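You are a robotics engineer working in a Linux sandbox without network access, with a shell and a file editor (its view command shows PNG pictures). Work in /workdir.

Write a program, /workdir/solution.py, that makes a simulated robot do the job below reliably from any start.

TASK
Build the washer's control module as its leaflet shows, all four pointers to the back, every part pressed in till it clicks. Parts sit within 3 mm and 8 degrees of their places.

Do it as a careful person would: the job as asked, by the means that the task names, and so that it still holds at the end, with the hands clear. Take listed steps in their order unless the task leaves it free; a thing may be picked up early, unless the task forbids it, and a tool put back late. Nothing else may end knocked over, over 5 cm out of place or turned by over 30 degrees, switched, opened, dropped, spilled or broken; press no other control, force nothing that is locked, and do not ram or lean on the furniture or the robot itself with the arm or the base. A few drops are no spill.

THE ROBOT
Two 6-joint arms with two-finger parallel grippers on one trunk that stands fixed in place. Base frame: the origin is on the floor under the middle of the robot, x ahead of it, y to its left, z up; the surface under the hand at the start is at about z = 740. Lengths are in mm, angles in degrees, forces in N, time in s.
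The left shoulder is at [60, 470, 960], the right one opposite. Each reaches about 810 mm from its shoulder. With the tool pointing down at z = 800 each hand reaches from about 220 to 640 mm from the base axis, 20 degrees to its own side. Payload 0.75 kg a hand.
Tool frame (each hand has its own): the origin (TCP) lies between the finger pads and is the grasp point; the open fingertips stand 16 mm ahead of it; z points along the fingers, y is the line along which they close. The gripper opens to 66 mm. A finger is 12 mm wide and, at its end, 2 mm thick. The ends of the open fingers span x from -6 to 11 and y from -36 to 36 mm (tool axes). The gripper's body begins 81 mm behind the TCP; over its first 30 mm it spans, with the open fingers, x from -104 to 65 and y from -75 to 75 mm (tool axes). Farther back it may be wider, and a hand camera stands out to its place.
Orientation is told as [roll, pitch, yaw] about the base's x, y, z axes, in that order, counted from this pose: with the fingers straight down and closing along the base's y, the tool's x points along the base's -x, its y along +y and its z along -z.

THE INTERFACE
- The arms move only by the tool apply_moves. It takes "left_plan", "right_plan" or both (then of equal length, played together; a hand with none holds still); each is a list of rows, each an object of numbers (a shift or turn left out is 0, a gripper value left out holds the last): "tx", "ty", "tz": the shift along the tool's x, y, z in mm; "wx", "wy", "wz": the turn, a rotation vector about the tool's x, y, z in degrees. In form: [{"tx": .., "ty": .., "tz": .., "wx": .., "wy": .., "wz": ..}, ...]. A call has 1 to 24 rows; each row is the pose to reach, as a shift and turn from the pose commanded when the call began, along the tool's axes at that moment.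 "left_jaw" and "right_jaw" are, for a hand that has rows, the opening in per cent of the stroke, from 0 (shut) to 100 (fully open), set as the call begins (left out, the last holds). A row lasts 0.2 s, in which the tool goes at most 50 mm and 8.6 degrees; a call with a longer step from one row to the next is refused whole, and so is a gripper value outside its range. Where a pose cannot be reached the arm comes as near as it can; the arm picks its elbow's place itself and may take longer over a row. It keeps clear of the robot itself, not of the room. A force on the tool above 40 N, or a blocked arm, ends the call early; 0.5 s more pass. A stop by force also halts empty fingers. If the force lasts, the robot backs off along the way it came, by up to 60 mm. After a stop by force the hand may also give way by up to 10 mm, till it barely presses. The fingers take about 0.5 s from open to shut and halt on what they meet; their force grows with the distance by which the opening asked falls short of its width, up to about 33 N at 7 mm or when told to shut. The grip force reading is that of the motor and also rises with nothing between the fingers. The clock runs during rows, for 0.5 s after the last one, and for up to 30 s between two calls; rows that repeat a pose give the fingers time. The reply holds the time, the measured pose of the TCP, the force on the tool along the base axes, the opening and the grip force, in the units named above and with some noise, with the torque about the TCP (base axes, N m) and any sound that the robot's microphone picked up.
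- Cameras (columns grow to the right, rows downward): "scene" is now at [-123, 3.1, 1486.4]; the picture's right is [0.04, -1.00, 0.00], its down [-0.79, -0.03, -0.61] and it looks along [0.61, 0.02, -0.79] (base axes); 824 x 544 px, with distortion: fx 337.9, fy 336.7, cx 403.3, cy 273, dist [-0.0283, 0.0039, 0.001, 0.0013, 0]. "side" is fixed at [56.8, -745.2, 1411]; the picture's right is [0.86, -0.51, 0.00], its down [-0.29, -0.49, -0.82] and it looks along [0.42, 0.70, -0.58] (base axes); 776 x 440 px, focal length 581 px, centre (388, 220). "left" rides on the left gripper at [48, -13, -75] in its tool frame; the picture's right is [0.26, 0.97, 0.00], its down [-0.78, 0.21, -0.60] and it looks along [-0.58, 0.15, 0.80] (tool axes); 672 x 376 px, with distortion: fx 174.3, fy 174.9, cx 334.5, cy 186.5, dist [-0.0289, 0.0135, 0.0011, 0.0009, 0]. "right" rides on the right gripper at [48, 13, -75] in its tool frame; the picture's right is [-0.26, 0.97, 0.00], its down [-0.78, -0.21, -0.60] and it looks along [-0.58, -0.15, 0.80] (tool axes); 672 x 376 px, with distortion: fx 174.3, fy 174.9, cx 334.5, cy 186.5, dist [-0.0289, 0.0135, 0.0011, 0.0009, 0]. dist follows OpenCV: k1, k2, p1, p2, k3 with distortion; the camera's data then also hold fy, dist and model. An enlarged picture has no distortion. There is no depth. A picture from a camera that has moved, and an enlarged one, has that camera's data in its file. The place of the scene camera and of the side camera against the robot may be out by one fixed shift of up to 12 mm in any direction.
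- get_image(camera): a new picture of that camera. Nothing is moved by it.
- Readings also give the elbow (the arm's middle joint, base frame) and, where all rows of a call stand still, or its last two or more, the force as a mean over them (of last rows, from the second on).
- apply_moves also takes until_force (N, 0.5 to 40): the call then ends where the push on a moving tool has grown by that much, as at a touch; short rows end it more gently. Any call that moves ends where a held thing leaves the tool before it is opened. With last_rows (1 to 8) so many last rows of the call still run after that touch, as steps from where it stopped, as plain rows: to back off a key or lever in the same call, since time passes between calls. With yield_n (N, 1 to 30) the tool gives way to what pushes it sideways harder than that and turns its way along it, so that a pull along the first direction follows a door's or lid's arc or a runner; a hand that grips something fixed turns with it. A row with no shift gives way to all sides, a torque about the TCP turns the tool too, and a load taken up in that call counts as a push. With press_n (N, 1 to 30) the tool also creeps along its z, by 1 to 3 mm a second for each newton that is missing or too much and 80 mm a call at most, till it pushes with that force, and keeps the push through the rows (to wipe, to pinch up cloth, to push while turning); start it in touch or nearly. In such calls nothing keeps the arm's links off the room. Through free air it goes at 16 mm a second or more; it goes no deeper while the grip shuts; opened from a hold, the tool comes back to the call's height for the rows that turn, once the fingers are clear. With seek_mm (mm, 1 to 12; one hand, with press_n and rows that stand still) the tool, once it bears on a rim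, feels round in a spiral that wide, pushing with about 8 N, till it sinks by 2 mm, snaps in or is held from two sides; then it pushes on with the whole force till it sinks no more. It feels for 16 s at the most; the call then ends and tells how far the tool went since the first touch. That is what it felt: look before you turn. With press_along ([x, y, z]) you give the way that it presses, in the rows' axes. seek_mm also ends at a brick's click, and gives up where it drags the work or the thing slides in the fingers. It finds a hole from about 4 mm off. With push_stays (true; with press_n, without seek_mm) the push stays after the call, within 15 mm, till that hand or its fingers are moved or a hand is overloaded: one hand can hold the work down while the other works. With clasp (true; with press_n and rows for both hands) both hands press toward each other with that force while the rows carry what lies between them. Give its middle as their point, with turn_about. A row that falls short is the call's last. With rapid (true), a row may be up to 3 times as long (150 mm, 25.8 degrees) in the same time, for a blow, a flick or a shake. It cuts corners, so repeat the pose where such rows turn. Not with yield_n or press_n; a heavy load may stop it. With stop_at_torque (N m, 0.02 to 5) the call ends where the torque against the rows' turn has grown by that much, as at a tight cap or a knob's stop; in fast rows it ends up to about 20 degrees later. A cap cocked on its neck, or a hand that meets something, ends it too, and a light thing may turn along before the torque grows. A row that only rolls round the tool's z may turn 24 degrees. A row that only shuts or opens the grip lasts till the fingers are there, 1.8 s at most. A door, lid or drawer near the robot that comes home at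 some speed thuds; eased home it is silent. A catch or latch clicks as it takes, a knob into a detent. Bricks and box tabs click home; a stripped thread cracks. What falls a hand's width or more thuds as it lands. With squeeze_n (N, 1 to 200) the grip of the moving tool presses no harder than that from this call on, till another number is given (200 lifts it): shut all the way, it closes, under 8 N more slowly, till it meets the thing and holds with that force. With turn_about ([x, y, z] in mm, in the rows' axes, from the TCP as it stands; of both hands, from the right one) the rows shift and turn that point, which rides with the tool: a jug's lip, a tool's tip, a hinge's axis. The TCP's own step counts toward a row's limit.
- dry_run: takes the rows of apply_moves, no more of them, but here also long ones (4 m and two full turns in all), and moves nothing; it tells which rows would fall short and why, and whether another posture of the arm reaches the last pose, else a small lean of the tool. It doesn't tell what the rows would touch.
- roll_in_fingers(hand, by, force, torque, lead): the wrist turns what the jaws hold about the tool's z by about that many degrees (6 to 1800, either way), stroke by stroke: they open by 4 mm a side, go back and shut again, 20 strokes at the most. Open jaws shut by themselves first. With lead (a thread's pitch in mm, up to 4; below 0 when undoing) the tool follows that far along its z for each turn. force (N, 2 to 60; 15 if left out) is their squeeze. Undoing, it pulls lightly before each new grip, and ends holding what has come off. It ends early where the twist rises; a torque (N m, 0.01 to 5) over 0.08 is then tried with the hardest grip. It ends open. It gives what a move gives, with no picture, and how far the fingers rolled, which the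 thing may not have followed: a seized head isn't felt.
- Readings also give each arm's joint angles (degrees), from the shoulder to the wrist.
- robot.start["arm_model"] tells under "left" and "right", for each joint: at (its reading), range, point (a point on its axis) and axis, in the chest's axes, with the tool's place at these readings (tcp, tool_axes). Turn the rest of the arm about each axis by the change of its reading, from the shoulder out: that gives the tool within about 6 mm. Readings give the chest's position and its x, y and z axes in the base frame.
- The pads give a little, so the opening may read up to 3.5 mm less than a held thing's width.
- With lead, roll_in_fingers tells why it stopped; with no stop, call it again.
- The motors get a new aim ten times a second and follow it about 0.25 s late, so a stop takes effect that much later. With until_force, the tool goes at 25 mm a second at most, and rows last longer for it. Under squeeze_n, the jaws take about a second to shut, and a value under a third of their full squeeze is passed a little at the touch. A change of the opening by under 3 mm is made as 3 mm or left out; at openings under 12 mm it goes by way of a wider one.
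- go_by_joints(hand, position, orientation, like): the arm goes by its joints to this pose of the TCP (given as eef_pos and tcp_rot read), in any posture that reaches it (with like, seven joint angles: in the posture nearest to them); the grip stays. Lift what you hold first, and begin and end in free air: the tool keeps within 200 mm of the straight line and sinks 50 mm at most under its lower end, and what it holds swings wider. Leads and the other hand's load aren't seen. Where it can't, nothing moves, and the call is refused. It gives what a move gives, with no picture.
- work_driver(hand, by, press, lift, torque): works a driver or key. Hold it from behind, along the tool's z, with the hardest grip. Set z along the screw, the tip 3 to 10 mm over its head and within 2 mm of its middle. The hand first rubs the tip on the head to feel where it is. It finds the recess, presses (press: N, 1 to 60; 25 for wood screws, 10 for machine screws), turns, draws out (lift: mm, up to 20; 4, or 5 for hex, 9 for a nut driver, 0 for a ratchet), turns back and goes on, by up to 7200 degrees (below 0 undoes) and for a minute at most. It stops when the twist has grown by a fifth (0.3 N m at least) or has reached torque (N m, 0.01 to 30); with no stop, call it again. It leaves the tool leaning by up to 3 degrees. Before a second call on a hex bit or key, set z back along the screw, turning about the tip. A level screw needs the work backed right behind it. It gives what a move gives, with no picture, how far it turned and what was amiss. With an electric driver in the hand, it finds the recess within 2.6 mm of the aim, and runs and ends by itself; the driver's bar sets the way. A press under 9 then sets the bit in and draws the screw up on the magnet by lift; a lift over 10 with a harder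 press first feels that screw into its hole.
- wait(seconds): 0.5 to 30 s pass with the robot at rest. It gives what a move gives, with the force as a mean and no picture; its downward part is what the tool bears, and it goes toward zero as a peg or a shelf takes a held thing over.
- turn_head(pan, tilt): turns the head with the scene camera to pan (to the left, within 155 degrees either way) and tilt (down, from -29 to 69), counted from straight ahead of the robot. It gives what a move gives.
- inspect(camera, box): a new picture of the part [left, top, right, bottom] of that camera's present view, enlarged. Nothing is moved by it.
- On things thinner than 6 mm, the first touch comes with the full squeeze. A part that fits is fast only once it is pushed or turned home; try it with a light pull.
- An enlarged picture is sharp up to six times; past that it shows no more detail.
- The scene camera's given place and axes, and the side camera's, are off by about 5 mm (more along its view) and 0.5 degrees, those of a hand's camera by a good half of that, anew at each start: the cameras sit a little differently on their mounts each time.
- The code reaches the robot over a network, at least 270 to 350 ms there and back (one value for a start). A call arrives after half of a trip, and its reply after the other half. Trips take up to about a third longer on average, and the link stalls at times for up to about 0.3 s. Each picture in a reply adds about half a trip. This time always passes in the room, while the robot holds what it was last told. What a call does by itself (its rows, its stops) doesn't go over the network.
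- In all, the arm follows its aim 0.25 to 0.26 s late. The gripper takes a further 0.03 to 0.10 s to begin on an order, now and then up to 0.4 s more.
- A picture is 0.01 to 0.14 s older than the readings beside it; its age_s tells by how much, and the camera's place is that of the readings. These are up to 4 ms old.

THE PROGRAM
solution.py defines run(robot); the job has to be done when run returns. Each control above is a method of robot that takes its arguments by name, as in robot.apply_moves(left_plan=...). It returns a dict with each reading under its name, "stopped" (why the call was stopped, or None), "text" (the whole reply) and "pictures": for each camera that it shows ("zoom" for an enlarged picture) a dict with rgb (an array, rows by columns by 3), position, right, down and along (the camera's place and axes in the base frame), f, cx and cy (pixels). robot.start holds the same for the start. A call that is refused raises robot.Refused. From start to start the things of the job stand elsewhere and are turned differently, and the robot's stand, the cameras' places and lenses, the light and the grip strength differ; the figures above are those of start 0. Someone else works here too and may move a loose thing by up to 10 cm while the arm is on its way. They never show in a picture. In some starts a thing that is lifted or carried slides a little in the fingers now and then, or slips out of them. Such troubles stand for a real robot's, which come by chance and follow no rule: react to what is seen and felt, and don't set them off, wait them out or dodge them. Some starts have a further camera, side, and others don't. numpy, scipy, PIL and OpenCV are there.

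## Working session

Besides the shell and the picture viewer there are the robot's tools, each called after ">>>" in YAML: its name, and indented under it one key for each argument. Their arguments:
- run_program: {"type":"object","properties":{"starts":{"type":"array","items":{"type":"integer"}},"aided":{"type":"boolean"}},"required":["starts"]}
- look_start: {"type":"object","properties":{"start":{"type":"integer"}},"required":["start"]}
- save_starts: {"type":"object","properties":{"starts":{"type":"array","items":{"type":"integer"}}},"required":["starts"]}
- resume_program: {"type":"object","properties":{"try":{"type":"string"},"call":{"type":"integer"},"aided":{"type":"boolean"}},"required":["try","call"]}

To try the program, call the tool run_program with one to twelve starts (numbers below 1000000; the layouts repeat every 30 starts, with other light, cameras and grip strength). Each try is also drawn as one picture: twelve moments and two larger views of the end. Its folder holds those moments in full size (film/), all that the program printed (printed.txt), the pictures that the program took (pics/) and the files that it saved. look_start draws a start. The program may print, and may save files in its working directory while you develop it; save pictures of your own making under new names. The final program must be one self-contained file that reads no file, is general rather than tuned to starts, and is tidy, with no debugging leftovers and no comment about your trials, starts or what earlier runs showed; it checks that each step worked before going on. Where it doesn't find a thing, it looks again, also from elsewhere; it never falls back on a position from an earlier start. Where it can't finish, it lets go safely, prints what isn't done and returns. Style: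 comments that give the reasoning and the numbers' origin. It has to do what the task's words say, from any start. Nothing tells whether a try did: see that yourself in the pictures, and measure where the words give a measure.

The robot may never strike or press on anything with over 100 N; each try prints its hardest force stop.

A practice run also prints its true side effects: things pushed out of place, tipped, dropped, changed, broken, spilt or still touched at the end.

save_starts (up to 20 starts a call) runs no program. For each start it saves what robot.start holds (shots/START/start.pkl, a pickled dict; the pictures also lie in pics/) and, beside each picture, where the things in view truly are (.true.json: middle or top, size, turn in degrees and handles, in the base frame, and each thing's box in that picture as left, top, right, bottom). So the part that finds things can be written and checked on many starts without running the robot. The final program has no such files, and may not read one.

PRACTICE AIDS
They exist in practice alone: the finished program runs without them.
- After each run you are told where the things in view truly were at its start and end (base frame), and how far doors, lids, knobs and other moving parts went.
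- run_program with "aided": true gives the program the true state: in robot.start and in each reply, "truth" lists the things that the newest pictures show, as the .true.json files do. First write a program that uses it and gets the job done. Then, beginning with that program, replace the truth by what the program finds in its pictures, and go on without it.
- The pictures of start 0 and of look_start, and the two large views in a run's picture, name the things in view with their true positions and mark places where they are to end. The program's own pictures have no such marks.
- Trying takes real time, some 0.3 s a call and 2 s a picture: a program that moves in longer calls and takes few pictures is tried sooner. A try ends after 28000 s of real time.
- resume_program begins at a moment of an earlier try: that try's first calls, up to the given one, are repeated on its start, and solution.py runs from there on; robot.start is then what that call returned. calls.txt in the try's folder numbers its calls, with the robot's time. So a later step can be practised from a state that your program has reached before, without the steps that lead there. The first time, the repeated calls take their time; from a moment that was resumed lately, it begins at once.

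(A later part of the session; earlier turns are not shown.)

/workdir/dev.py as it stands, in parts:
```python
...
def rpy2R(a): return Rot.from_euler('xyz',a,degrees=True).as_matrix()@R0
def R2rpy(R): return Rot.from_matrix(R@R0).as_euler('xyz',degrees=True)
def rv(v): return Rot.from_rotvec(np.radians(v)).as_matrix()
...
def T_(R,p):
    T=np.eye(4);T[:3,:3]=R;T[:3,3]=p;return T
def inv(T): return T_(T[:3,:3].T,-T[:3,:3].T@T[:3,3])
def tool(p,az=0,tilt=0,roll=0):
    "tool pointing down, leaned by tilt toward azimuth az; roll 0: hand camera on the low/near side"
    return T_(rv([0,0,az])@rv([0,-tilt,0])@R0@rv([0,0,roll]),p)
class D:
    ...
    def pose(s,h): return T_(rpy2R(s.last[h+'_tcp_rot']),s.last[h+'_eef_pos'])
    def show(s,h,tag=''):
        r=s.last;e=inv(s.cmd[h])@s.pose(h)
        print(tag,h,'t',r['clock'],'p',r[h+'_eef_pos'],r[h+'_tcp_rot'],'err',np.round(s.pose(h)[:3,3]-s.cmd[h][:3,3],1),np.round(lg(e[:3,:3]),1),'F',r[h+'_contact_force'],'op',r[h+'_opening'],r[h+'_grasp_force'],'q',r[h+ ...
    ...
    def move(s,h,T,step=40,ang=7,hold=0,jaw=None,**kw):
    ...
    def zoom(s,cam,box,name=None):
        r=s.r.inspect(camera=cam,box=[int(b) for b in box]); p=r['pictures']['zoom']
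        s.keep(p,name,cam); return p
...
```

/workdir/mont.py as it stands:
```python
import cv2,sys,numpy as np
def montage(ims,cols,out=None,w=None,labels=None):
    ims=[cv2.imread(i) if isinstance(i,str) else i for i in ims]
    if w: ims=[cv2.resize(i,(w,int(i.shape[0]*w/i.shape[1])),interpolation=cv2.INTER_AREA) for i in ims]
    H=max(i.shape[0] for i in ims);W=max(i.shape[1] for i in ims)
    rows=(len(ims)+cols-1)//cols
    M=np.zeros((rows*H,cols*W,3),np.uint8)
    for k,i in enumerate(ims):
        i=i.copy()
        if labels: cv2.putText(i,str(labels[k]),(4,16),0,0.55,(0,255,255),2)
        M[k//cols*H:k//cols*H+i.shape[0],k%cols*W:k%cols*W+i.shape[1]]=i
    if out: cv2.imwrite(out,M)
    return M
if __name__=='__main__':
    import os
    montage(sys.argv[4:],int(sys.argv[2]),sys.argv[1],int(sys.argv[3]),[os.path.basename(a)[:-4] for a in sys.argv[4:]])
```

```bash
cd /workdir; R=runs/004_start0; python3 mont.py tmp/m.png 3 660 $R/im001.png $R/im002.png $R/im003.png $R/im004.png $R/im005.png $R/im006.png $R/im007.png $R/im008.png $R/im009.png $R/im010.png $R/im011.png
```

```text
(no output)
```

View /workdir/tmp/m.png

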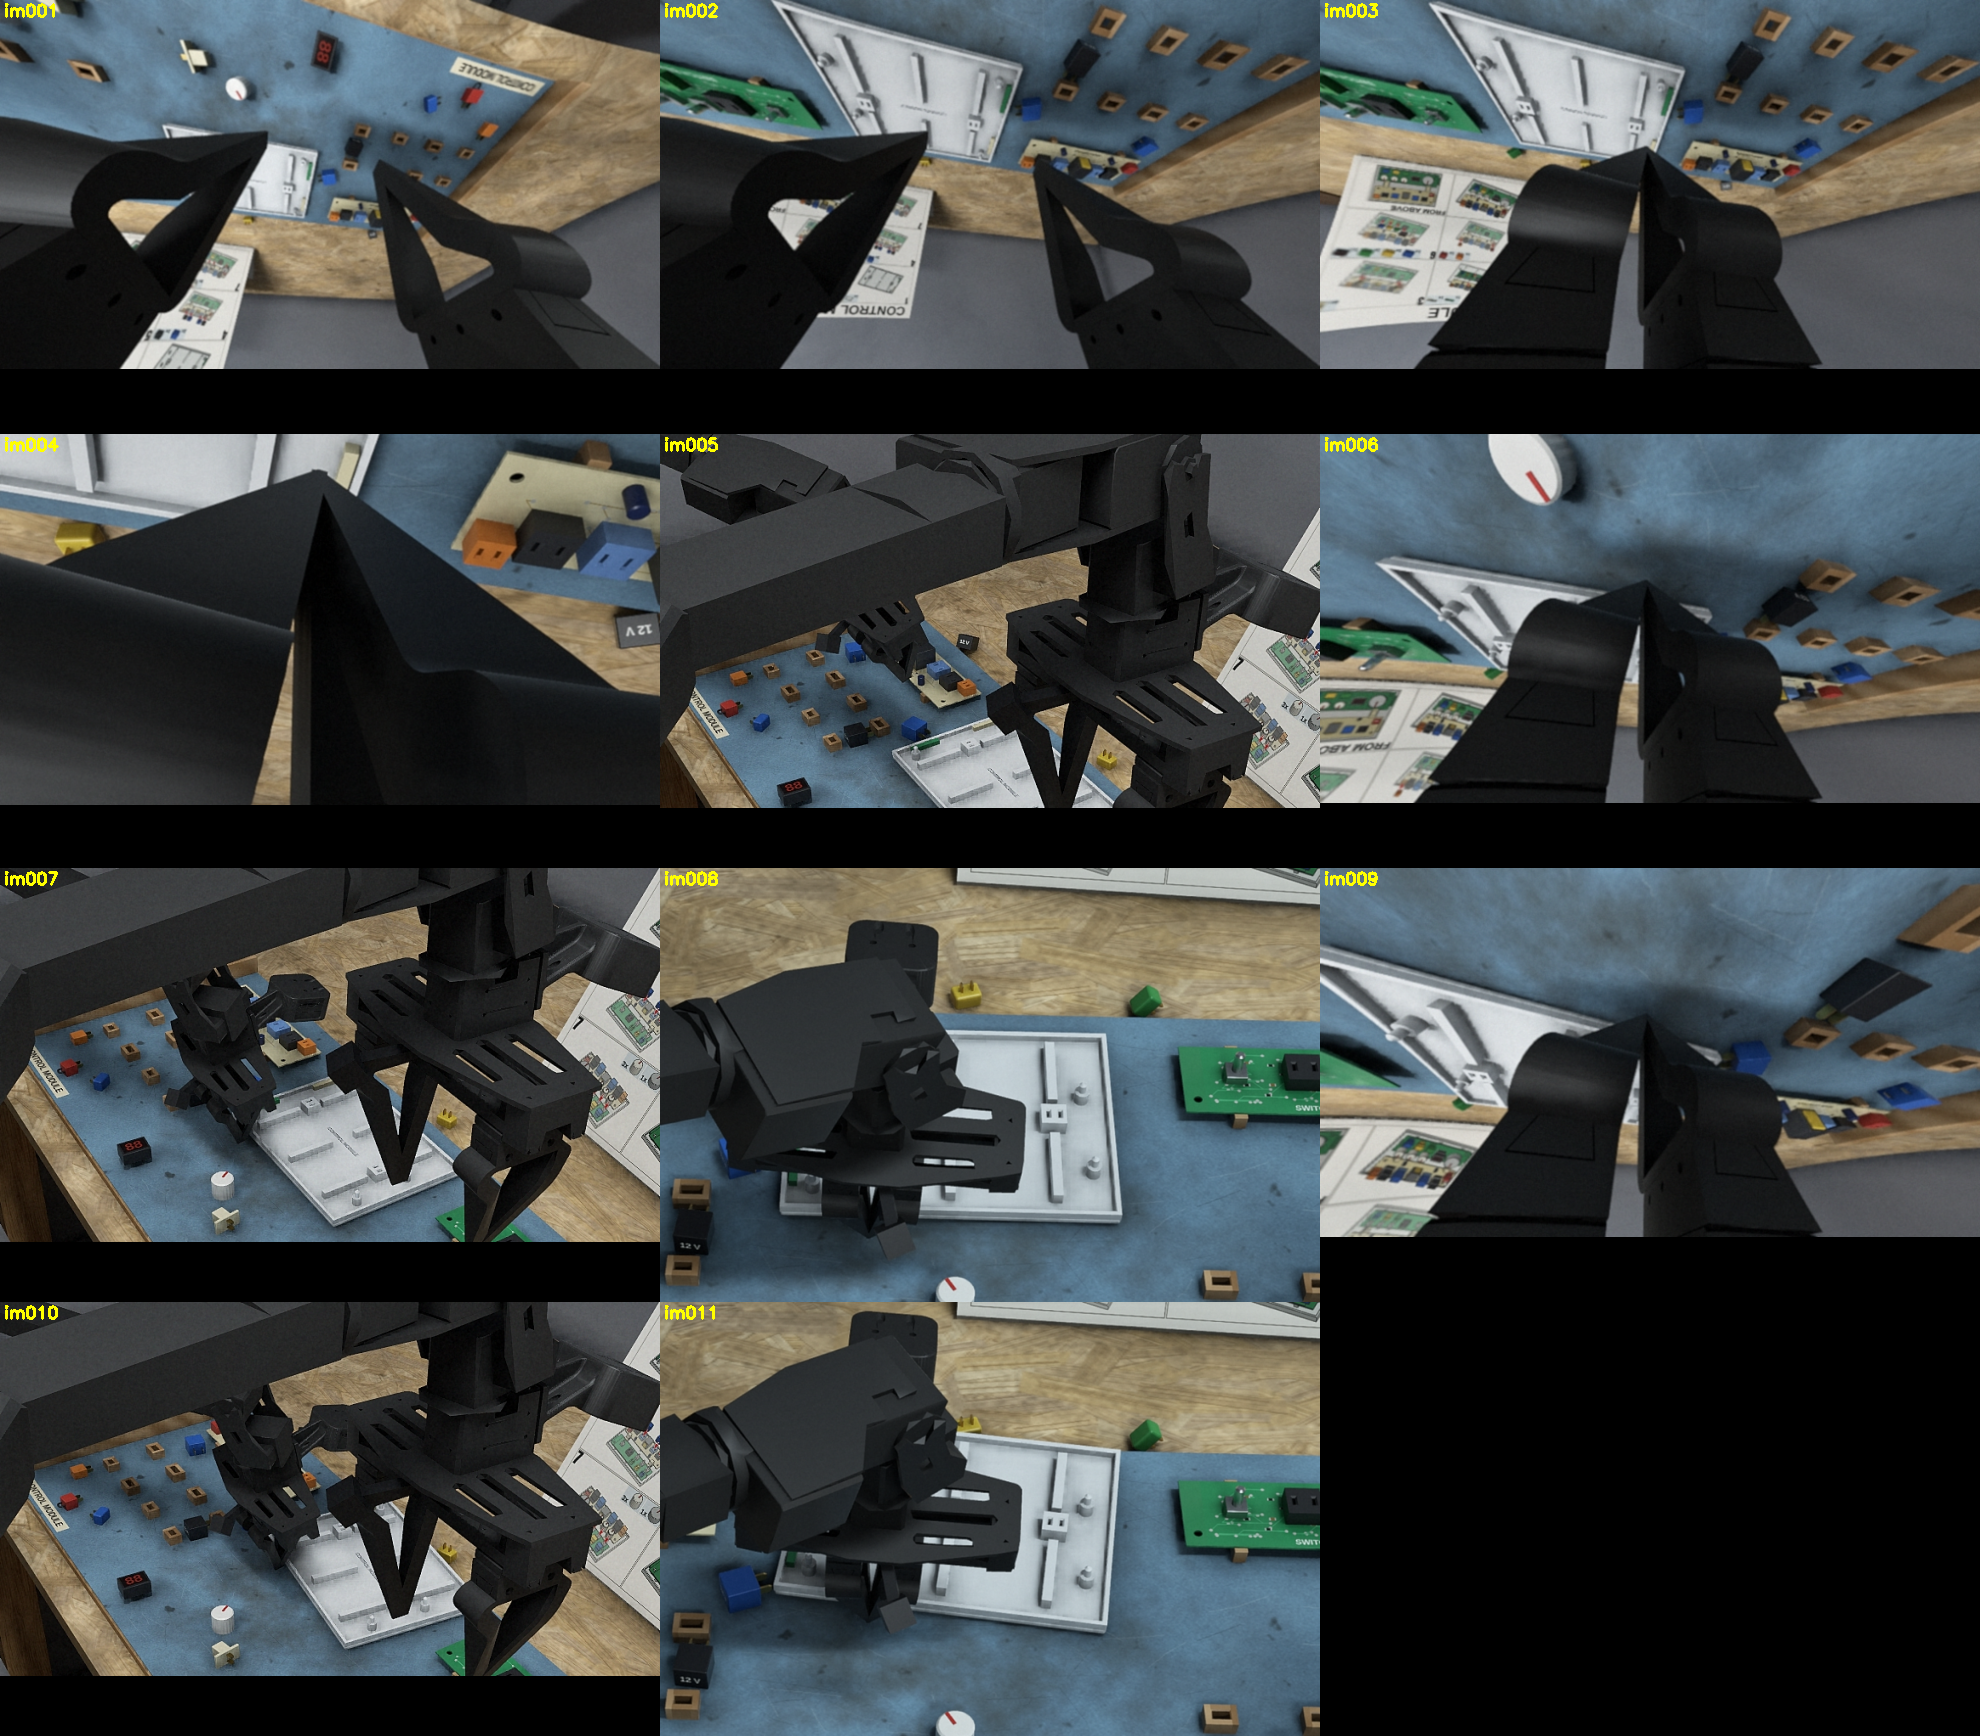

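```bash
cd /workdir
cat >> dev.py <<'E'
SIDE={'left':-1,'right':1}
LT=np.array([[0,0,1.],[0,1,0],[-1,0,0]])
def fk(h,q):
    s=SIDE[h]
    R=rv([0,0,s*q[0]])@rv([0,q[1],0]); p=np.array([60,-470*s,960.])+R@[59.55,0,300]
    R=R@rv([0,q[3]-90,0]); p=p+R@[300,0,0]
    R=R@rv([s*q[4],0,0])@rv([0,q[5],0])@rv([s*q[6],0,0])
    return T_(R@LT,p+R@[200,0,0])
LIM=np.array([[-175,175],[-104,70],[0,0],[2,178],[-175,175],[-105,126],[-175,175.]])
def ik(h,T,flip=False):
    s=SIDE[h]; w=T[:3,3]-200*T[:3,2]-[60,-470*s,960]
    a=np.degrees(np.arctan2(w[1],w[0])); r=np.hypot(w[0],w[1]); d=np.linalg.norm(w); L=np.hypot(59.55,300); off=np.degrees(np.arctan2(59.55,300))
    c=(d*d-L*L-300**2)/(2*L*300)
    if abs(c)>1: return None
    e=np.arccos(c); up=np.degrees(np.arctan2(r,w[2])-np.arctan2(300*np.sin(e),L+300*np.cos(e)))
    q2=up-off; q4=np.degrees(e)+off
    M=(rv([0,0,a])@rv([0,q2+q4-90,0])).T@T[:3,:3]@LT.T
    x1,y,x2=Rot.from_matrix(M).as_euler('XYX',degrees=True)
    if flip: x1,y,x2=(x1+360)%360-180,-y,(x2+360)%360-180
    return np.array([s*a,q2,0,q4,s*x1,y,s*x2])
def ok(q): return q is not None and (q>=LIM[:,0]).all() and (q<=LIM[:,1]).all()
CAMP={'left':np.array([48,-13,-75.]),'right':np.array([48,13,-75.])}
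def lookpose(h,P,az,tilt,dist,roll=0,off=8):
    T=tool([0,0,0],az,tilt,roll); d=T[:3,:3]@np.array([-np.sin(np.radians(off)),0,np.cos(np.radians(off))])
    T[:3,3]=np.array(P)-dist*d-T[:3,:3]@CAMP[h]; return T
def proj(p,P):
    d=np.asarray(P,float)-p['position']; z=d@p['along']; x=d@p['right']/z; y=d@p['down']/z
    if 'dist' in p:
        k1,k2,p1,p2,k3=p['dist']; r2=x*x+y*y; f=1+k1*r2+k2*r2*r2+k3*r2**3
        x,y=x*f+2*p1*x*y+p2*(r2+2*x*x),y*f+p1*(r2+2*y*y)+2*p2*x*y
    return np.stack([p['f']*x+p['cx'],p.get('fy',p['f'])*y+p['cy']],-1)
def zat(d,h,P,zoom,name):
    p0=d.r.start['pictures'][h]; T0=T_(rpy2R(d.r.start[h+'_tcp_rot']),d.r.start[h+'_eef_pos']); M=d.pose(h)@inv(T0)
    p=dict(p0); p['position']=M[:3,:3]@p0['position']+M[:3,3]
    for k in('right','down','along'): p[k]=M[:3,:3]@p0[k]
    u,v=proj(p,P); w,hh=336/zoom,188/zoom
    u=np.clip(u,w,672-w); v=np.clip(v,hh,376-hh)
    return d.zoom(h,[u-w,v-hh,u+w,v+hh],name)
def goto(d,h,T,jaw=None):
    q=ik(h,T)
    if not ok(q): print('UNREACH',h,T[:3,3],q); return False
    d.move(h,T,hold=2,jaw=jaw); return True
E
python3 -c "
from dev import *
import pickle
np.set_printoptions(precision=2,suppress=True)
for s in (0,1,5):
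  d=pickle.load(open(f'shots/{s}/start.pkl','rb'))
  for h in SIDE:
    T=fk(h,d[h+'_joint angles']); print(T[:3,3],d[h+'_eef_pos'],R2rpy(T[:3,:3]),d[h+'_tcp_rot'],ik(h,T)-d[h+'_joint angles'])
    p=d['pictures'][h]; T=T_(rpy2R(d[h+'_tcp_rot']),d[h+'_eef_pos']); print((inv(T)@T_(np.c_[p['right'],p['down'],p['along']],p['position'])).round(3)[:3].tolist())
"
cat > exp.py <<'E'
def run(robot):
    d=D(robot)
    d.move('right',tool([300,-480,1100])); d.move('left',tool([300,480,1100]))
    sc=robot.start['pictures']['scene']
    def sz(P,name):
        u,v=proj(sc,P); d.zoom('scene',[u-68,v-45,u+68,v+45],name)
    sz([530,-30,760],'s_h'); sz([556,200,765],'s_m'); sz([556,-260,765],'s_k'); sz([420,200,755],'s_n1'); sz([400,-260,755],'s_n2'); sz([370,-30,755],'s_n3')
    def views(h,name,P,lst):
        for i,(az,tilt,dist,z) in enumerate(lst):
            if goto(d,h,lookpose(h,P,az,tilt,dist)):
                d.show(h,name); zat(d,h,P,z,f'{name}{i}')
    views('left','h',[530,-30,755],[(0,20,230,2.5),(-45,25,230,2.5),(-90,25,260,2.2),(0,45,220,2.5)])
    views('left','hl',[530,40,755],[(0,20,150,3.2),(-60,35,170,3.2)])
    views('left','m',[556,200,765],[(0,0,200,3),(0,35,200,3),(-70,30,220,2.5),(30,30,200,2.6)])
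    views('left','ml',[556,250,765],[(0,0,150,4.5),(0,40,150,4.5)])
    views('left','mr',[556,150,765],[(0,0,150,4.5),(0,40,150,4.5)])
    views('left','rel',[504,265,759],[(0,10,150,6),(-70,35,150,6)])
    views('left','jum',[340,236,757],[(0,0,150,6),(-70,25,150,6)])
    views('left','fus',[372,289,756],[(0,0,150,6),(-70,25,150,6)])
    views('left','bk',[365,175,756],[(0,0,150,6),(-70,25,150,6)])
    views('left','dis',[335,53,761],[(0,0,150,6),(-70,35,150,6)])
    d.move('left',tool([300,480,1100]))
    views('right','hR',[530,-30,755],[(0,20,230,2.5),(60,25,230,2.5)])
    views('right','hr',[530,-100,755],[(0,20,150,3.2),(60,35,170,3.2)])
    views('right','k',[556,-260,765],[(0,0,200,3),(0,35,200,3),(70,30,220,2.5),(-30,30,200,2.6)])
    views('right','kl',[556,-210,765],[(0,0,150,4.5),(0,40,150,4.5)])
    views('right','kr',[556,-310,765],[(0,0,150,4.5),(0,40,150,4.5)])
    views('right','clip',[350,-167,758],[(0,0,150,6),(70,35,150,6)])
    views('right','clipb',[368,-73,758],[(0,0,150,6),(90,35,150,6)])
    views('right','kn',[375,-219,760],[(0,0,150,6),(0,35,150,6)])
    views('right','dial',[429,-364,760],[(0,0,150,6),(0,35,150,6)])
    views('right','gk',[634,-160,748],[(20,25,170,6)])
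E
cat dev.py exp.py > solution.py
```

```text
[358.76 214.84 998.09] [358.9, 215.2, 998.2] [ 0.45  0.53 -0.1 ] [0.5, 0.5, 0.0] [ 0.  0.  0.  0. -0. -0.  0.]
[[0.254, -0.777, -0.576, 48.762], [0.967, 0.206, 0.15, -12.039], [0.002, -0.595, 0.804, -75.785]]
[ 334.07 -116.1  1040.28] [334.2, -115.8, 1040.9] [-0.57  0.57  0.2 ] [-0.5, 0.5, 0.2] [-0.  0.  0. -0.  0.  0.  0.]
[[-0.258, -0.776, -0.575, 47.408], [0.966, -0.206, -0.155, 13.607], [0.001, -0.596, 0.803, -75.211]]
[ 359.8   214.41 1041.97] [359.4, 213.9, 1042.4] [ 0.47  0.39 -0.  ] [0.4, 0.4, 0.0] [ 0.  0.  0. -0. -0.  0.  0.]
[[0.255, -0.777, -0.575, 49.128], [0.967, 0.204, 0.153, -13.173], [-0.001, -0.595, 0.803, -75.553]]
[345.14 -76.68 981.77] [345.5, -77.0, 981.7] [-0.62  0.33  0.1 ] [-0.7, 0.4, 0.0] [ 0. -0.  0.  0.  0. -0. -0.]
[[-0.255, -0.777, -0.576, 49.123], [0.967, -0.205, -0.152, 13.586], [-0.0, -0.596, 0.803, -74.93]]
[390.86 209.14 984.99] [391.3, 209.4, 985.8] [ 0.51  0.49 -0.11] [0.5, 0.4, -0.1] [-0. -0.  0.  0.  0.  0.  0.]
[[0.258, -0.774, -0.578, 47.605], [0.966, 0.207, 0.153, -12.224], [0.001, -0.598, 0.802, -75.479]]
[ 323.65 -142.7  1041.07] [323.7, -142.6, 1041.7] [-0.56  0.58  0.1 ] [-0.5, 0.5, 0.1] [ 0.  0.  0. -0.  0.  0.  0.]
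[[-0.256, -0.776, -0.577, 47.332], [0.967, -0.205, -0.153, 12.627], [0.0, -0.597, 0.802, -75.003]]
```

>>> run_program:
  starts: [0]

```text
start 0: the program ran to its end; ended at 167 s after 93 calls; force stops 0; side effects: none; picture: runs/005_start0/film.png
truly, at the start (base frame, mm): nylon clip middle [368.0, -73.0, 758.0], turned 99.0 degrees; nylon clip middle [350.0, -167.0, 758.0], turned -19.0 degrees; main circuit board middle [556.0, 200.0, 773.0], turned -90.0 degrees; knob circuit board middle [556.0, -260.0, 772.0], turned -90.0 degrees; black relay middle [639.0, 232.0, 750.0], turned -58.0 degrees; blue relay middle [504.0, 265.0, 759.0], turned 170.0 degrees; blue relay middle [490.0, 90.0, 759.0], turned -159.0 degrees; black relay middle [435.0, 116.0, 759.0], turned -97.0 degrees; jumper plug middle [340.0, 236.0, 757.0], turned -84.0 degrees; plug-in fuse middle [372.0, 289.0, 756.0], turned -90.0 degrees; cycle dial middle [429.0, -364.0, 760.0], turned -112.0 degrees; option knob middle [375.0, -219.0, 760.0], turned -175.0 degrees; option knob middle [387.0, -32.0, 760.0], turned -58.0 degrees; option knob middle [352.0, -261.0, 760.0], turned 57.0 degrees; display module middle [335.0, 53.0, 761.0], turned -4.0 degrees; green key middle [634.0, -160.0, 748.0], turned -82.0 degrees
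truly, at the end (base frame, mm): nylon clip middle [368.0, -73.0, 758.0], turned 99.0 degrees; nylon clip middle [350.0, -167.0, 758.0], turned -19.0 degrees; main circuit board middle [556.0, 200.0, 773.0], turned -90.0 degrees; knob circuit board middle [556.0, -260.0, 772.0], turned -90.0 degrees; black relay middle [639.0, 232.0, 750.0], turned -58.0 degrees; blue relay middle [497.0, 306.0, 759.0], turned 169.0 degrees; blue relay middle [490.0, 90.0, 759.0], turned -159.0 degrees; black relay middle [435.0, 116.0, 759.0], turned -97.0 degrees; jumper plug middle [340.0, 236.0, 757.0], turned -84.0 degrees; plug-in fuse middle [372.0, 289.0, 756.0], turned -90.0 degrees; cycle dial middle [429.0, -364.0, 760.0], turned -112.0 degrees; option knob middle [375.0, -219.0, 760.0], turned -175.0 degrees; option knob middle [387.0, -32.0, 760.0], turned -58.0 degrees; option knob middle [352.0, -261.0, 760.0], turned 57.0 degrees; display module middle [335.0, 53.0, 761.0], turned -4.0 degrees; green key middle [634.0, -160.0, 748.0], turned -82.0 degrees
85.2] [0.8, -29.7, -30.5] err [-1.2 -1.   3.5] [-0.6  0.3  0.4] F [-4.7, -4.2, -0.4] op 66.1 0.1 q [36.4, 26.6, 0.0, 91.8, -34.0, 53.4, 85.4] None
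kl right t 123.9 p [582.7, -221.1, 841.7] [0.5, -0.1, -0.2] err [-0.4  1.9  3.2] [-0.5 -0.1  0.2] F [-10.0, -4.0, 0.1] op 66.1 0.0 q [25.3, 55.4, 0.0, 42.3, 0.4, 82.1, 25.4] None
kl right t 127.1 p [528.1, -225.3, 825.9] [-0.5, -38.5, -0.1] err [ -1.4  -2.3 -12.9] [0.6 1.5 0.1] F [4.7, 3.3, -3.1] op 66.1 0.2 q [35.6, 30.7, 0.0, 102.5, -58.3, 25.8, 85.0] None
kr right t 130.1 p [582.1, -320.6, 840.5] [0.8, -0.1, -0.2] err [-1.   2.4  2. ] [-0.8 -0.1  0.2] F [-7.4, -2.8, 0.7] op 66.1 0.1 q [15.7, 45.3, 0.0, 61.8, 0.8, 72.6, 15.7] None
kr right t 133.3 p [527.7, -323.7, 827.0] [0.2, -38.7, -0.3] err [ -1.8  -0.7 -11.8] [-0.   1.3  0.2] F [5.6, 2.2, -3.3] op 66.1 0.1 q [23.2, 24.0, 0.0, 115.1, -73.0, 15.0, 91.1] None
clip right t 136.3 p [376.7, -180.6, 836.2] [0.4, -0.3, -0.1] err [-0.4 -0.6  4.7] [-0.4 -0.3  0.1] F [-3.8, -2.7, 0.2] op 66.1 0.0 q [42.4, 25.0, 0.0, 99.7, 0.1, 54.9, 42.4] None
clip right t 140.6 p [355.0, -188.8, 828.5] [0.5, -34.6, 69.8] err [-0.4  1.4 -5.3] [-0.4  0.4  0.2] F [3.7, 2.0, -4.1] op 66.1 0.0 q [34.1, 14.7, 0.0, 129.0, 70.3, 21.1, -99.8] None
clipb right t 144.8 p [395.9, -86.0, 836.4] [0.4, -0.4, -0.1] err [ 0.8 -0.   4.9] [-0.4 -0.4  0.1] F [-4.4, -5.4, -0.2] op 66.1 0.0 q [48.8, 38.6, 0.0, 75.2, 0.0, 65.7, 48.8] None
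clipb right t 149.4 p [381.0, -91.7, 830.4] [0.2, -34.9, 89.8] err [ 0.   1.3 -3.4] [-0.1  0.1  0.2] F [2.5, 2.5, -1.8] op 66.1 0.0 q [39.4, 28.2, 0.0, 104.2, 50.7, 34.9, -90.0] None
kn right t 154.1 p [400.6, -229.7, 837.4] [0.8, -0.2, 0.4] err [-1.5  2.3  3.9] [-0.8 -0.2 -0.4] F [-6.1, -2.7, 0.3] op 66.1 0.0 q [34.9, 22.9, 0.0, 103.0, 0.8, 53.6, 34.0] None
kn right t 156.9 p [355.6, -232.1, 830.7] [-0.5, -34.6, -0.2] err [ 0.6 -0.1 -5.1] [0.6 0.4 0.2] F [3.3, 3.2, -2.8] op 66.1 0.0 q [52.7, 13.1, 0.0, 131.2, -65.5, 30.2, 109.7] None
dial right t 159.9 p [454.0, -374.6, 836.4] [1.0, -0.1, -0.1] err [-2.1  2.4  2.9] [-1.  -0.1  0.1] F [-4.8, -0.6, 0.7] op 66.1 0.1 q [13.2, 21.5, 0.0, 105.7, 1.2, 52.5, 12.5] None
dial right t 163.1 p [408.4, -375.0, 830.5] [0.6, -34.2, -0.4] err [-0.6  2.  -5.3] [-0.4  0.8  0.3] F [4.3, 1.4, -1.7] op 66.1 0.2 q [21.6, 7.0, 0.0, 141.1, -92.1, 11.6, 110.6] None
gk right t 166.5 p [621.9, -178.4, 845.9] [0.6, -25.2, 19.4] err [-0.2 -0.2  3. ] [-0.3 -0.2  0.5] F [-8.1, -4.3, -0.1] op 66.1 0.1 q [28.4, 47.9, 0.0, 59.5, -4.3, 47.7, 11.0] None
```

```bash
cd /workdir; R=$(ls -d runs/* | tail -1); echo $R; grep -E "UNREACH|STOP" $R/printed.txt | cut -c1-220; python3 mont.py tmp/m.png 3 660 $R/h{0,1,2,3,l0,l1,R0,R1,r0,r1}.png  $R/m{0,1}.png
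```

```text
runs/005_start0
UNREACH left [492.77829711 -17.         904.01796668] None
UNREACH left [543.         36.4070057 925.3669402] None
UNREACH left [583.12403486 163.         838.54021031] None[ WARN:0@0.010] global loadsave.cpp:275 findDecoder imread_('runs/005_start0/h0.png'): can't open/read file: check file path/integrity
[ WARN:0@0.018] global loadsave.cpp:275 findDecoder imread_('runs/005_start0/h2.png'): can't open/read file: check file path/integrity
Traceback (most recent call last):
  File "/workdir/mont.py", line 16, in <module>
    montage(sys.argv[4:],int(sys.argv[2]),sys.argv[1],int(sys.argv[3]),[os.path.basename(a)[:-4] for a in sys.argv[4:]])
    ~~~~~~~^^^^^^^^^^^^^^^^^^^^^^^^^^^^^^^^^^^^^^^^^^^^^^^^^^^^^^^^^^^^^^^^^^^^^^^^^^^^^^^^^^^^^^^^^^^^^^^^^^^^^^^^^^^^^
  File "/workdir/mont.py", line 4, in montage
    if w: ims=[cv2.resize(i,(w,int(i.shape[0]*w/i.shape[1])),interpolation=cv2.INTER_AREA) for i in ims]
                                   ^^^^^^^
AttributeError: 'NoneType' object has no attribute 'shape'
```

```bash
cd /workdir; R=runs/005_start0; python3 mont.py tmp/m.png 3 660 $R/h{1,3,l0,l1,R0,R1,r0,r1}.png  $R/m{0,1,2,3}.png;  python3 mont.py tmp/m2.png 4 490 $R/{rel0,rel1,jum0,jum1,fus0,fus1,bk0,bk1,dis0,dis1,clip0,clip1,clipb0,clipb1,kn0,kn1,dial0,dial1,gk0}.png
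```

```text
(no output)
```

View /workdir/tmp/m.png

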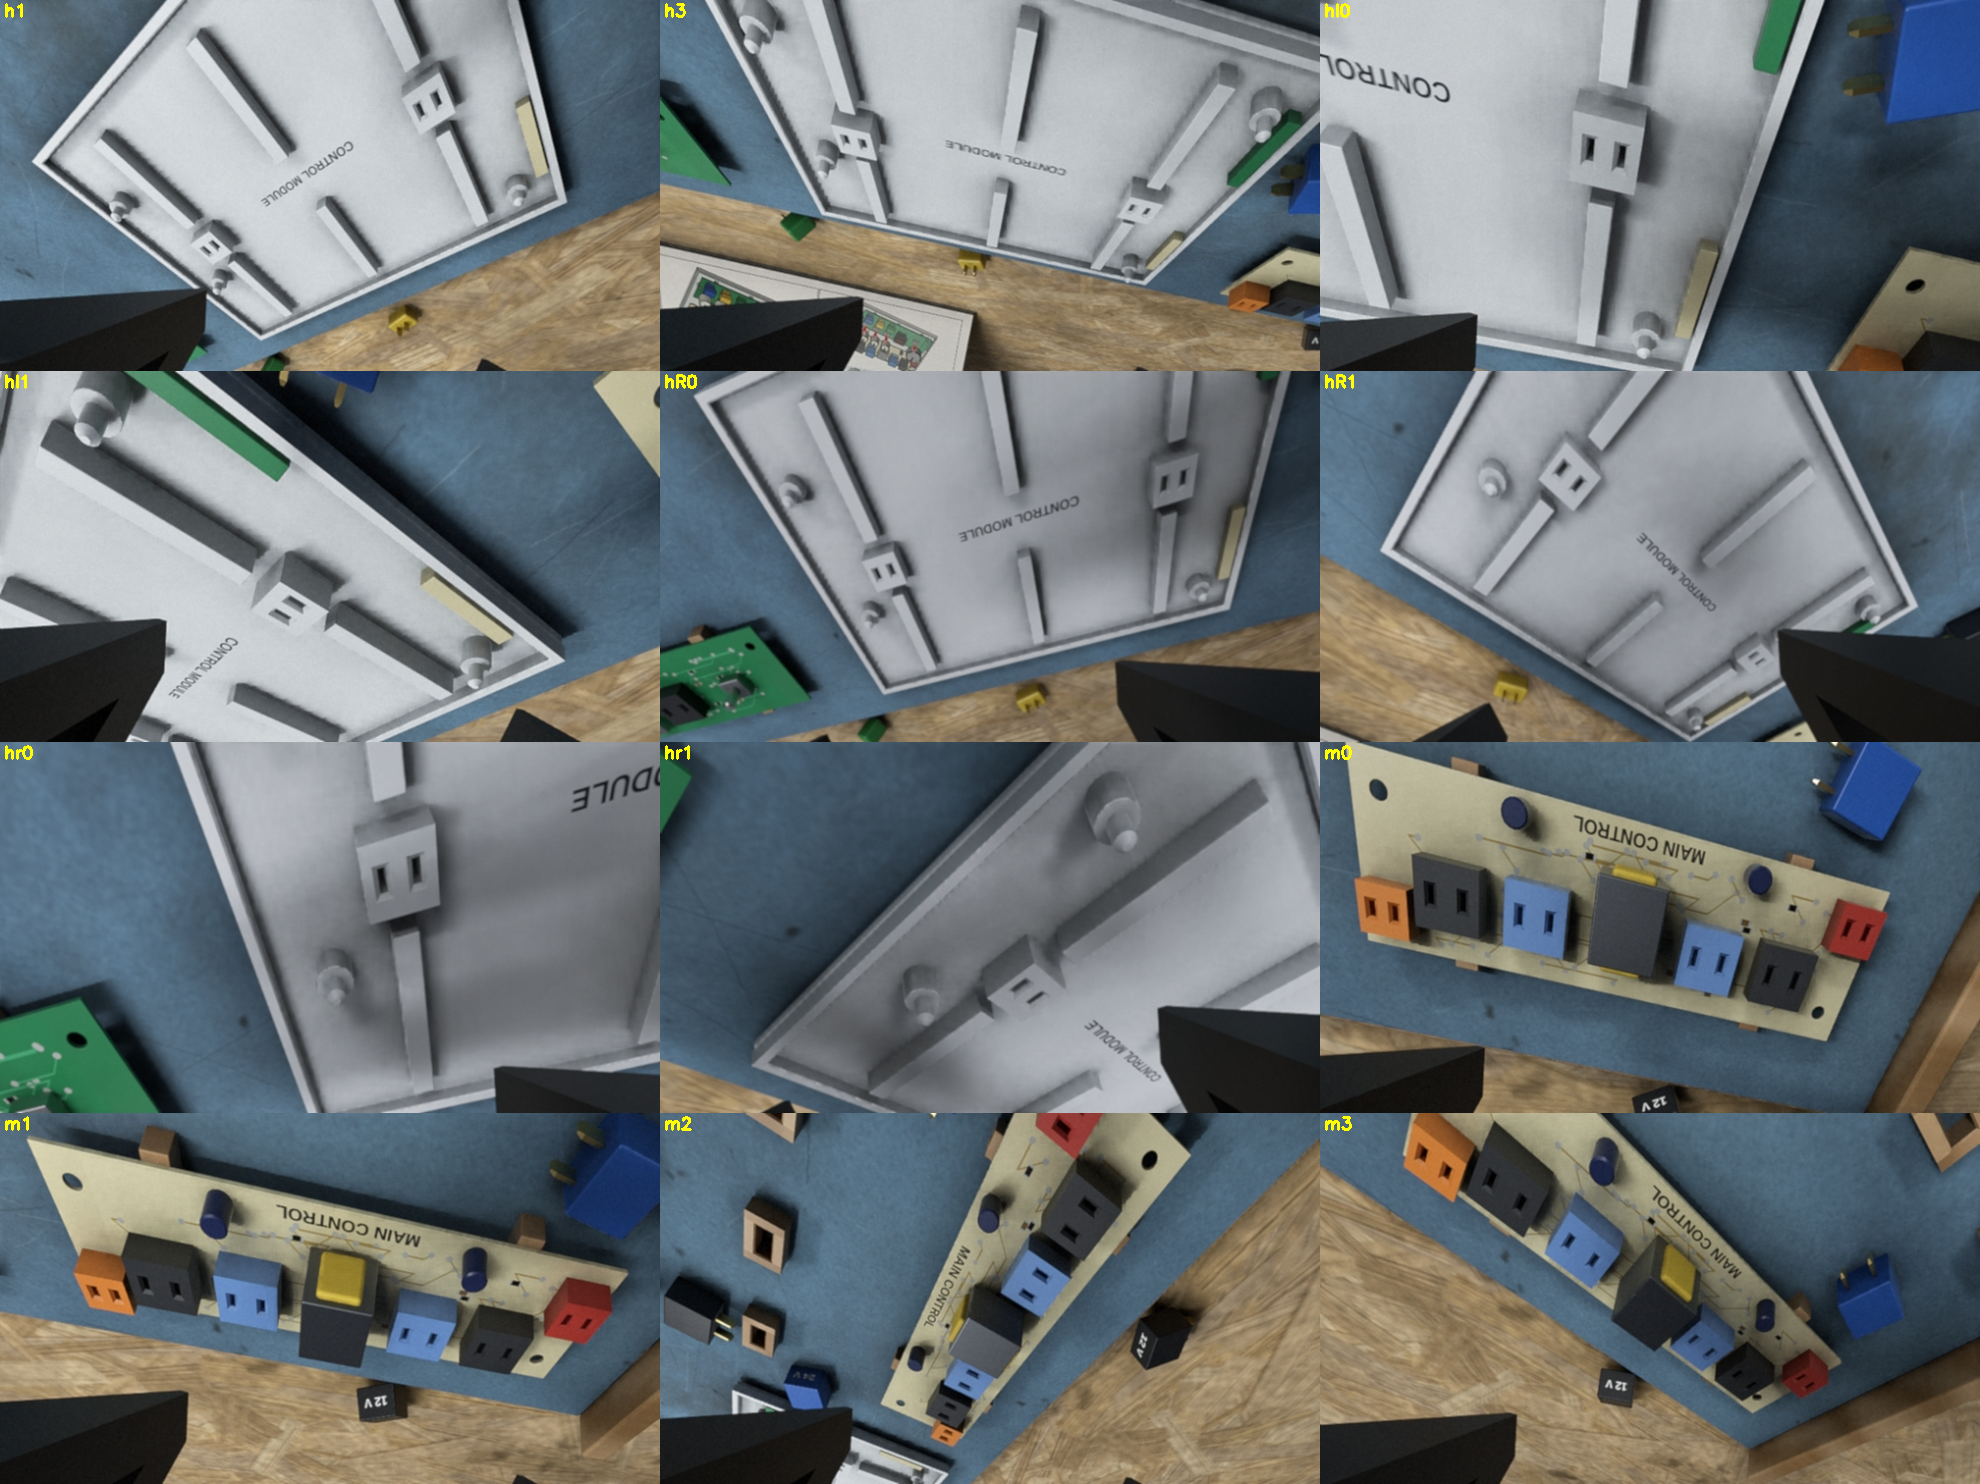

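View /workdir/tmp/m2.png

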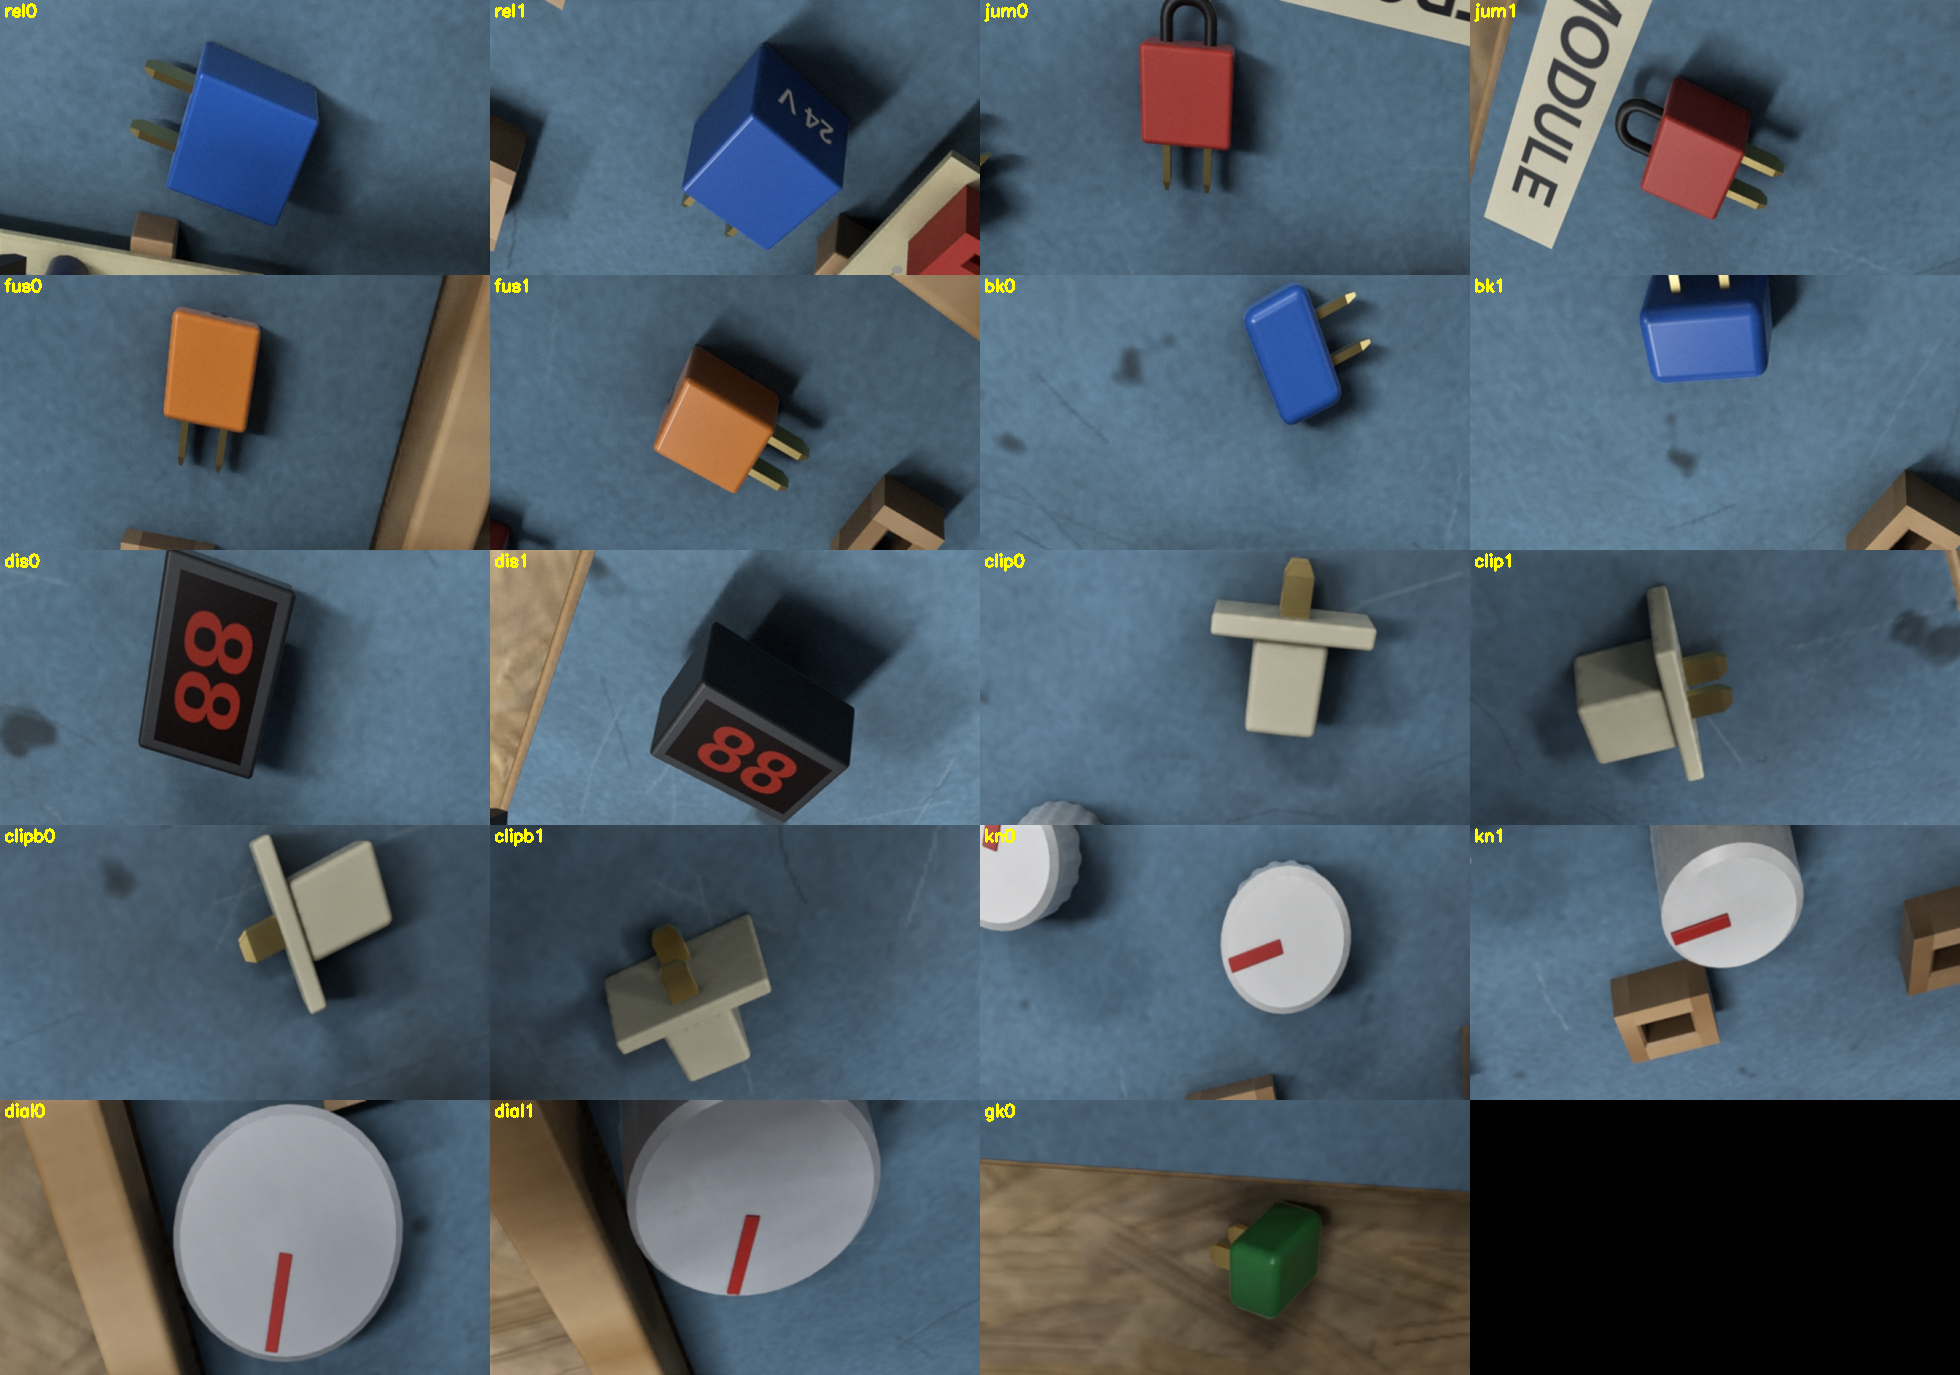

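```bash
cd /workdir; R=runs/005_start0; python3 mont.py tmp/m.png 3 660 $R/k{0,1,2,3,l0,l1,r0,r1}.png $R/ml1.png
```

```text
(no output)
```

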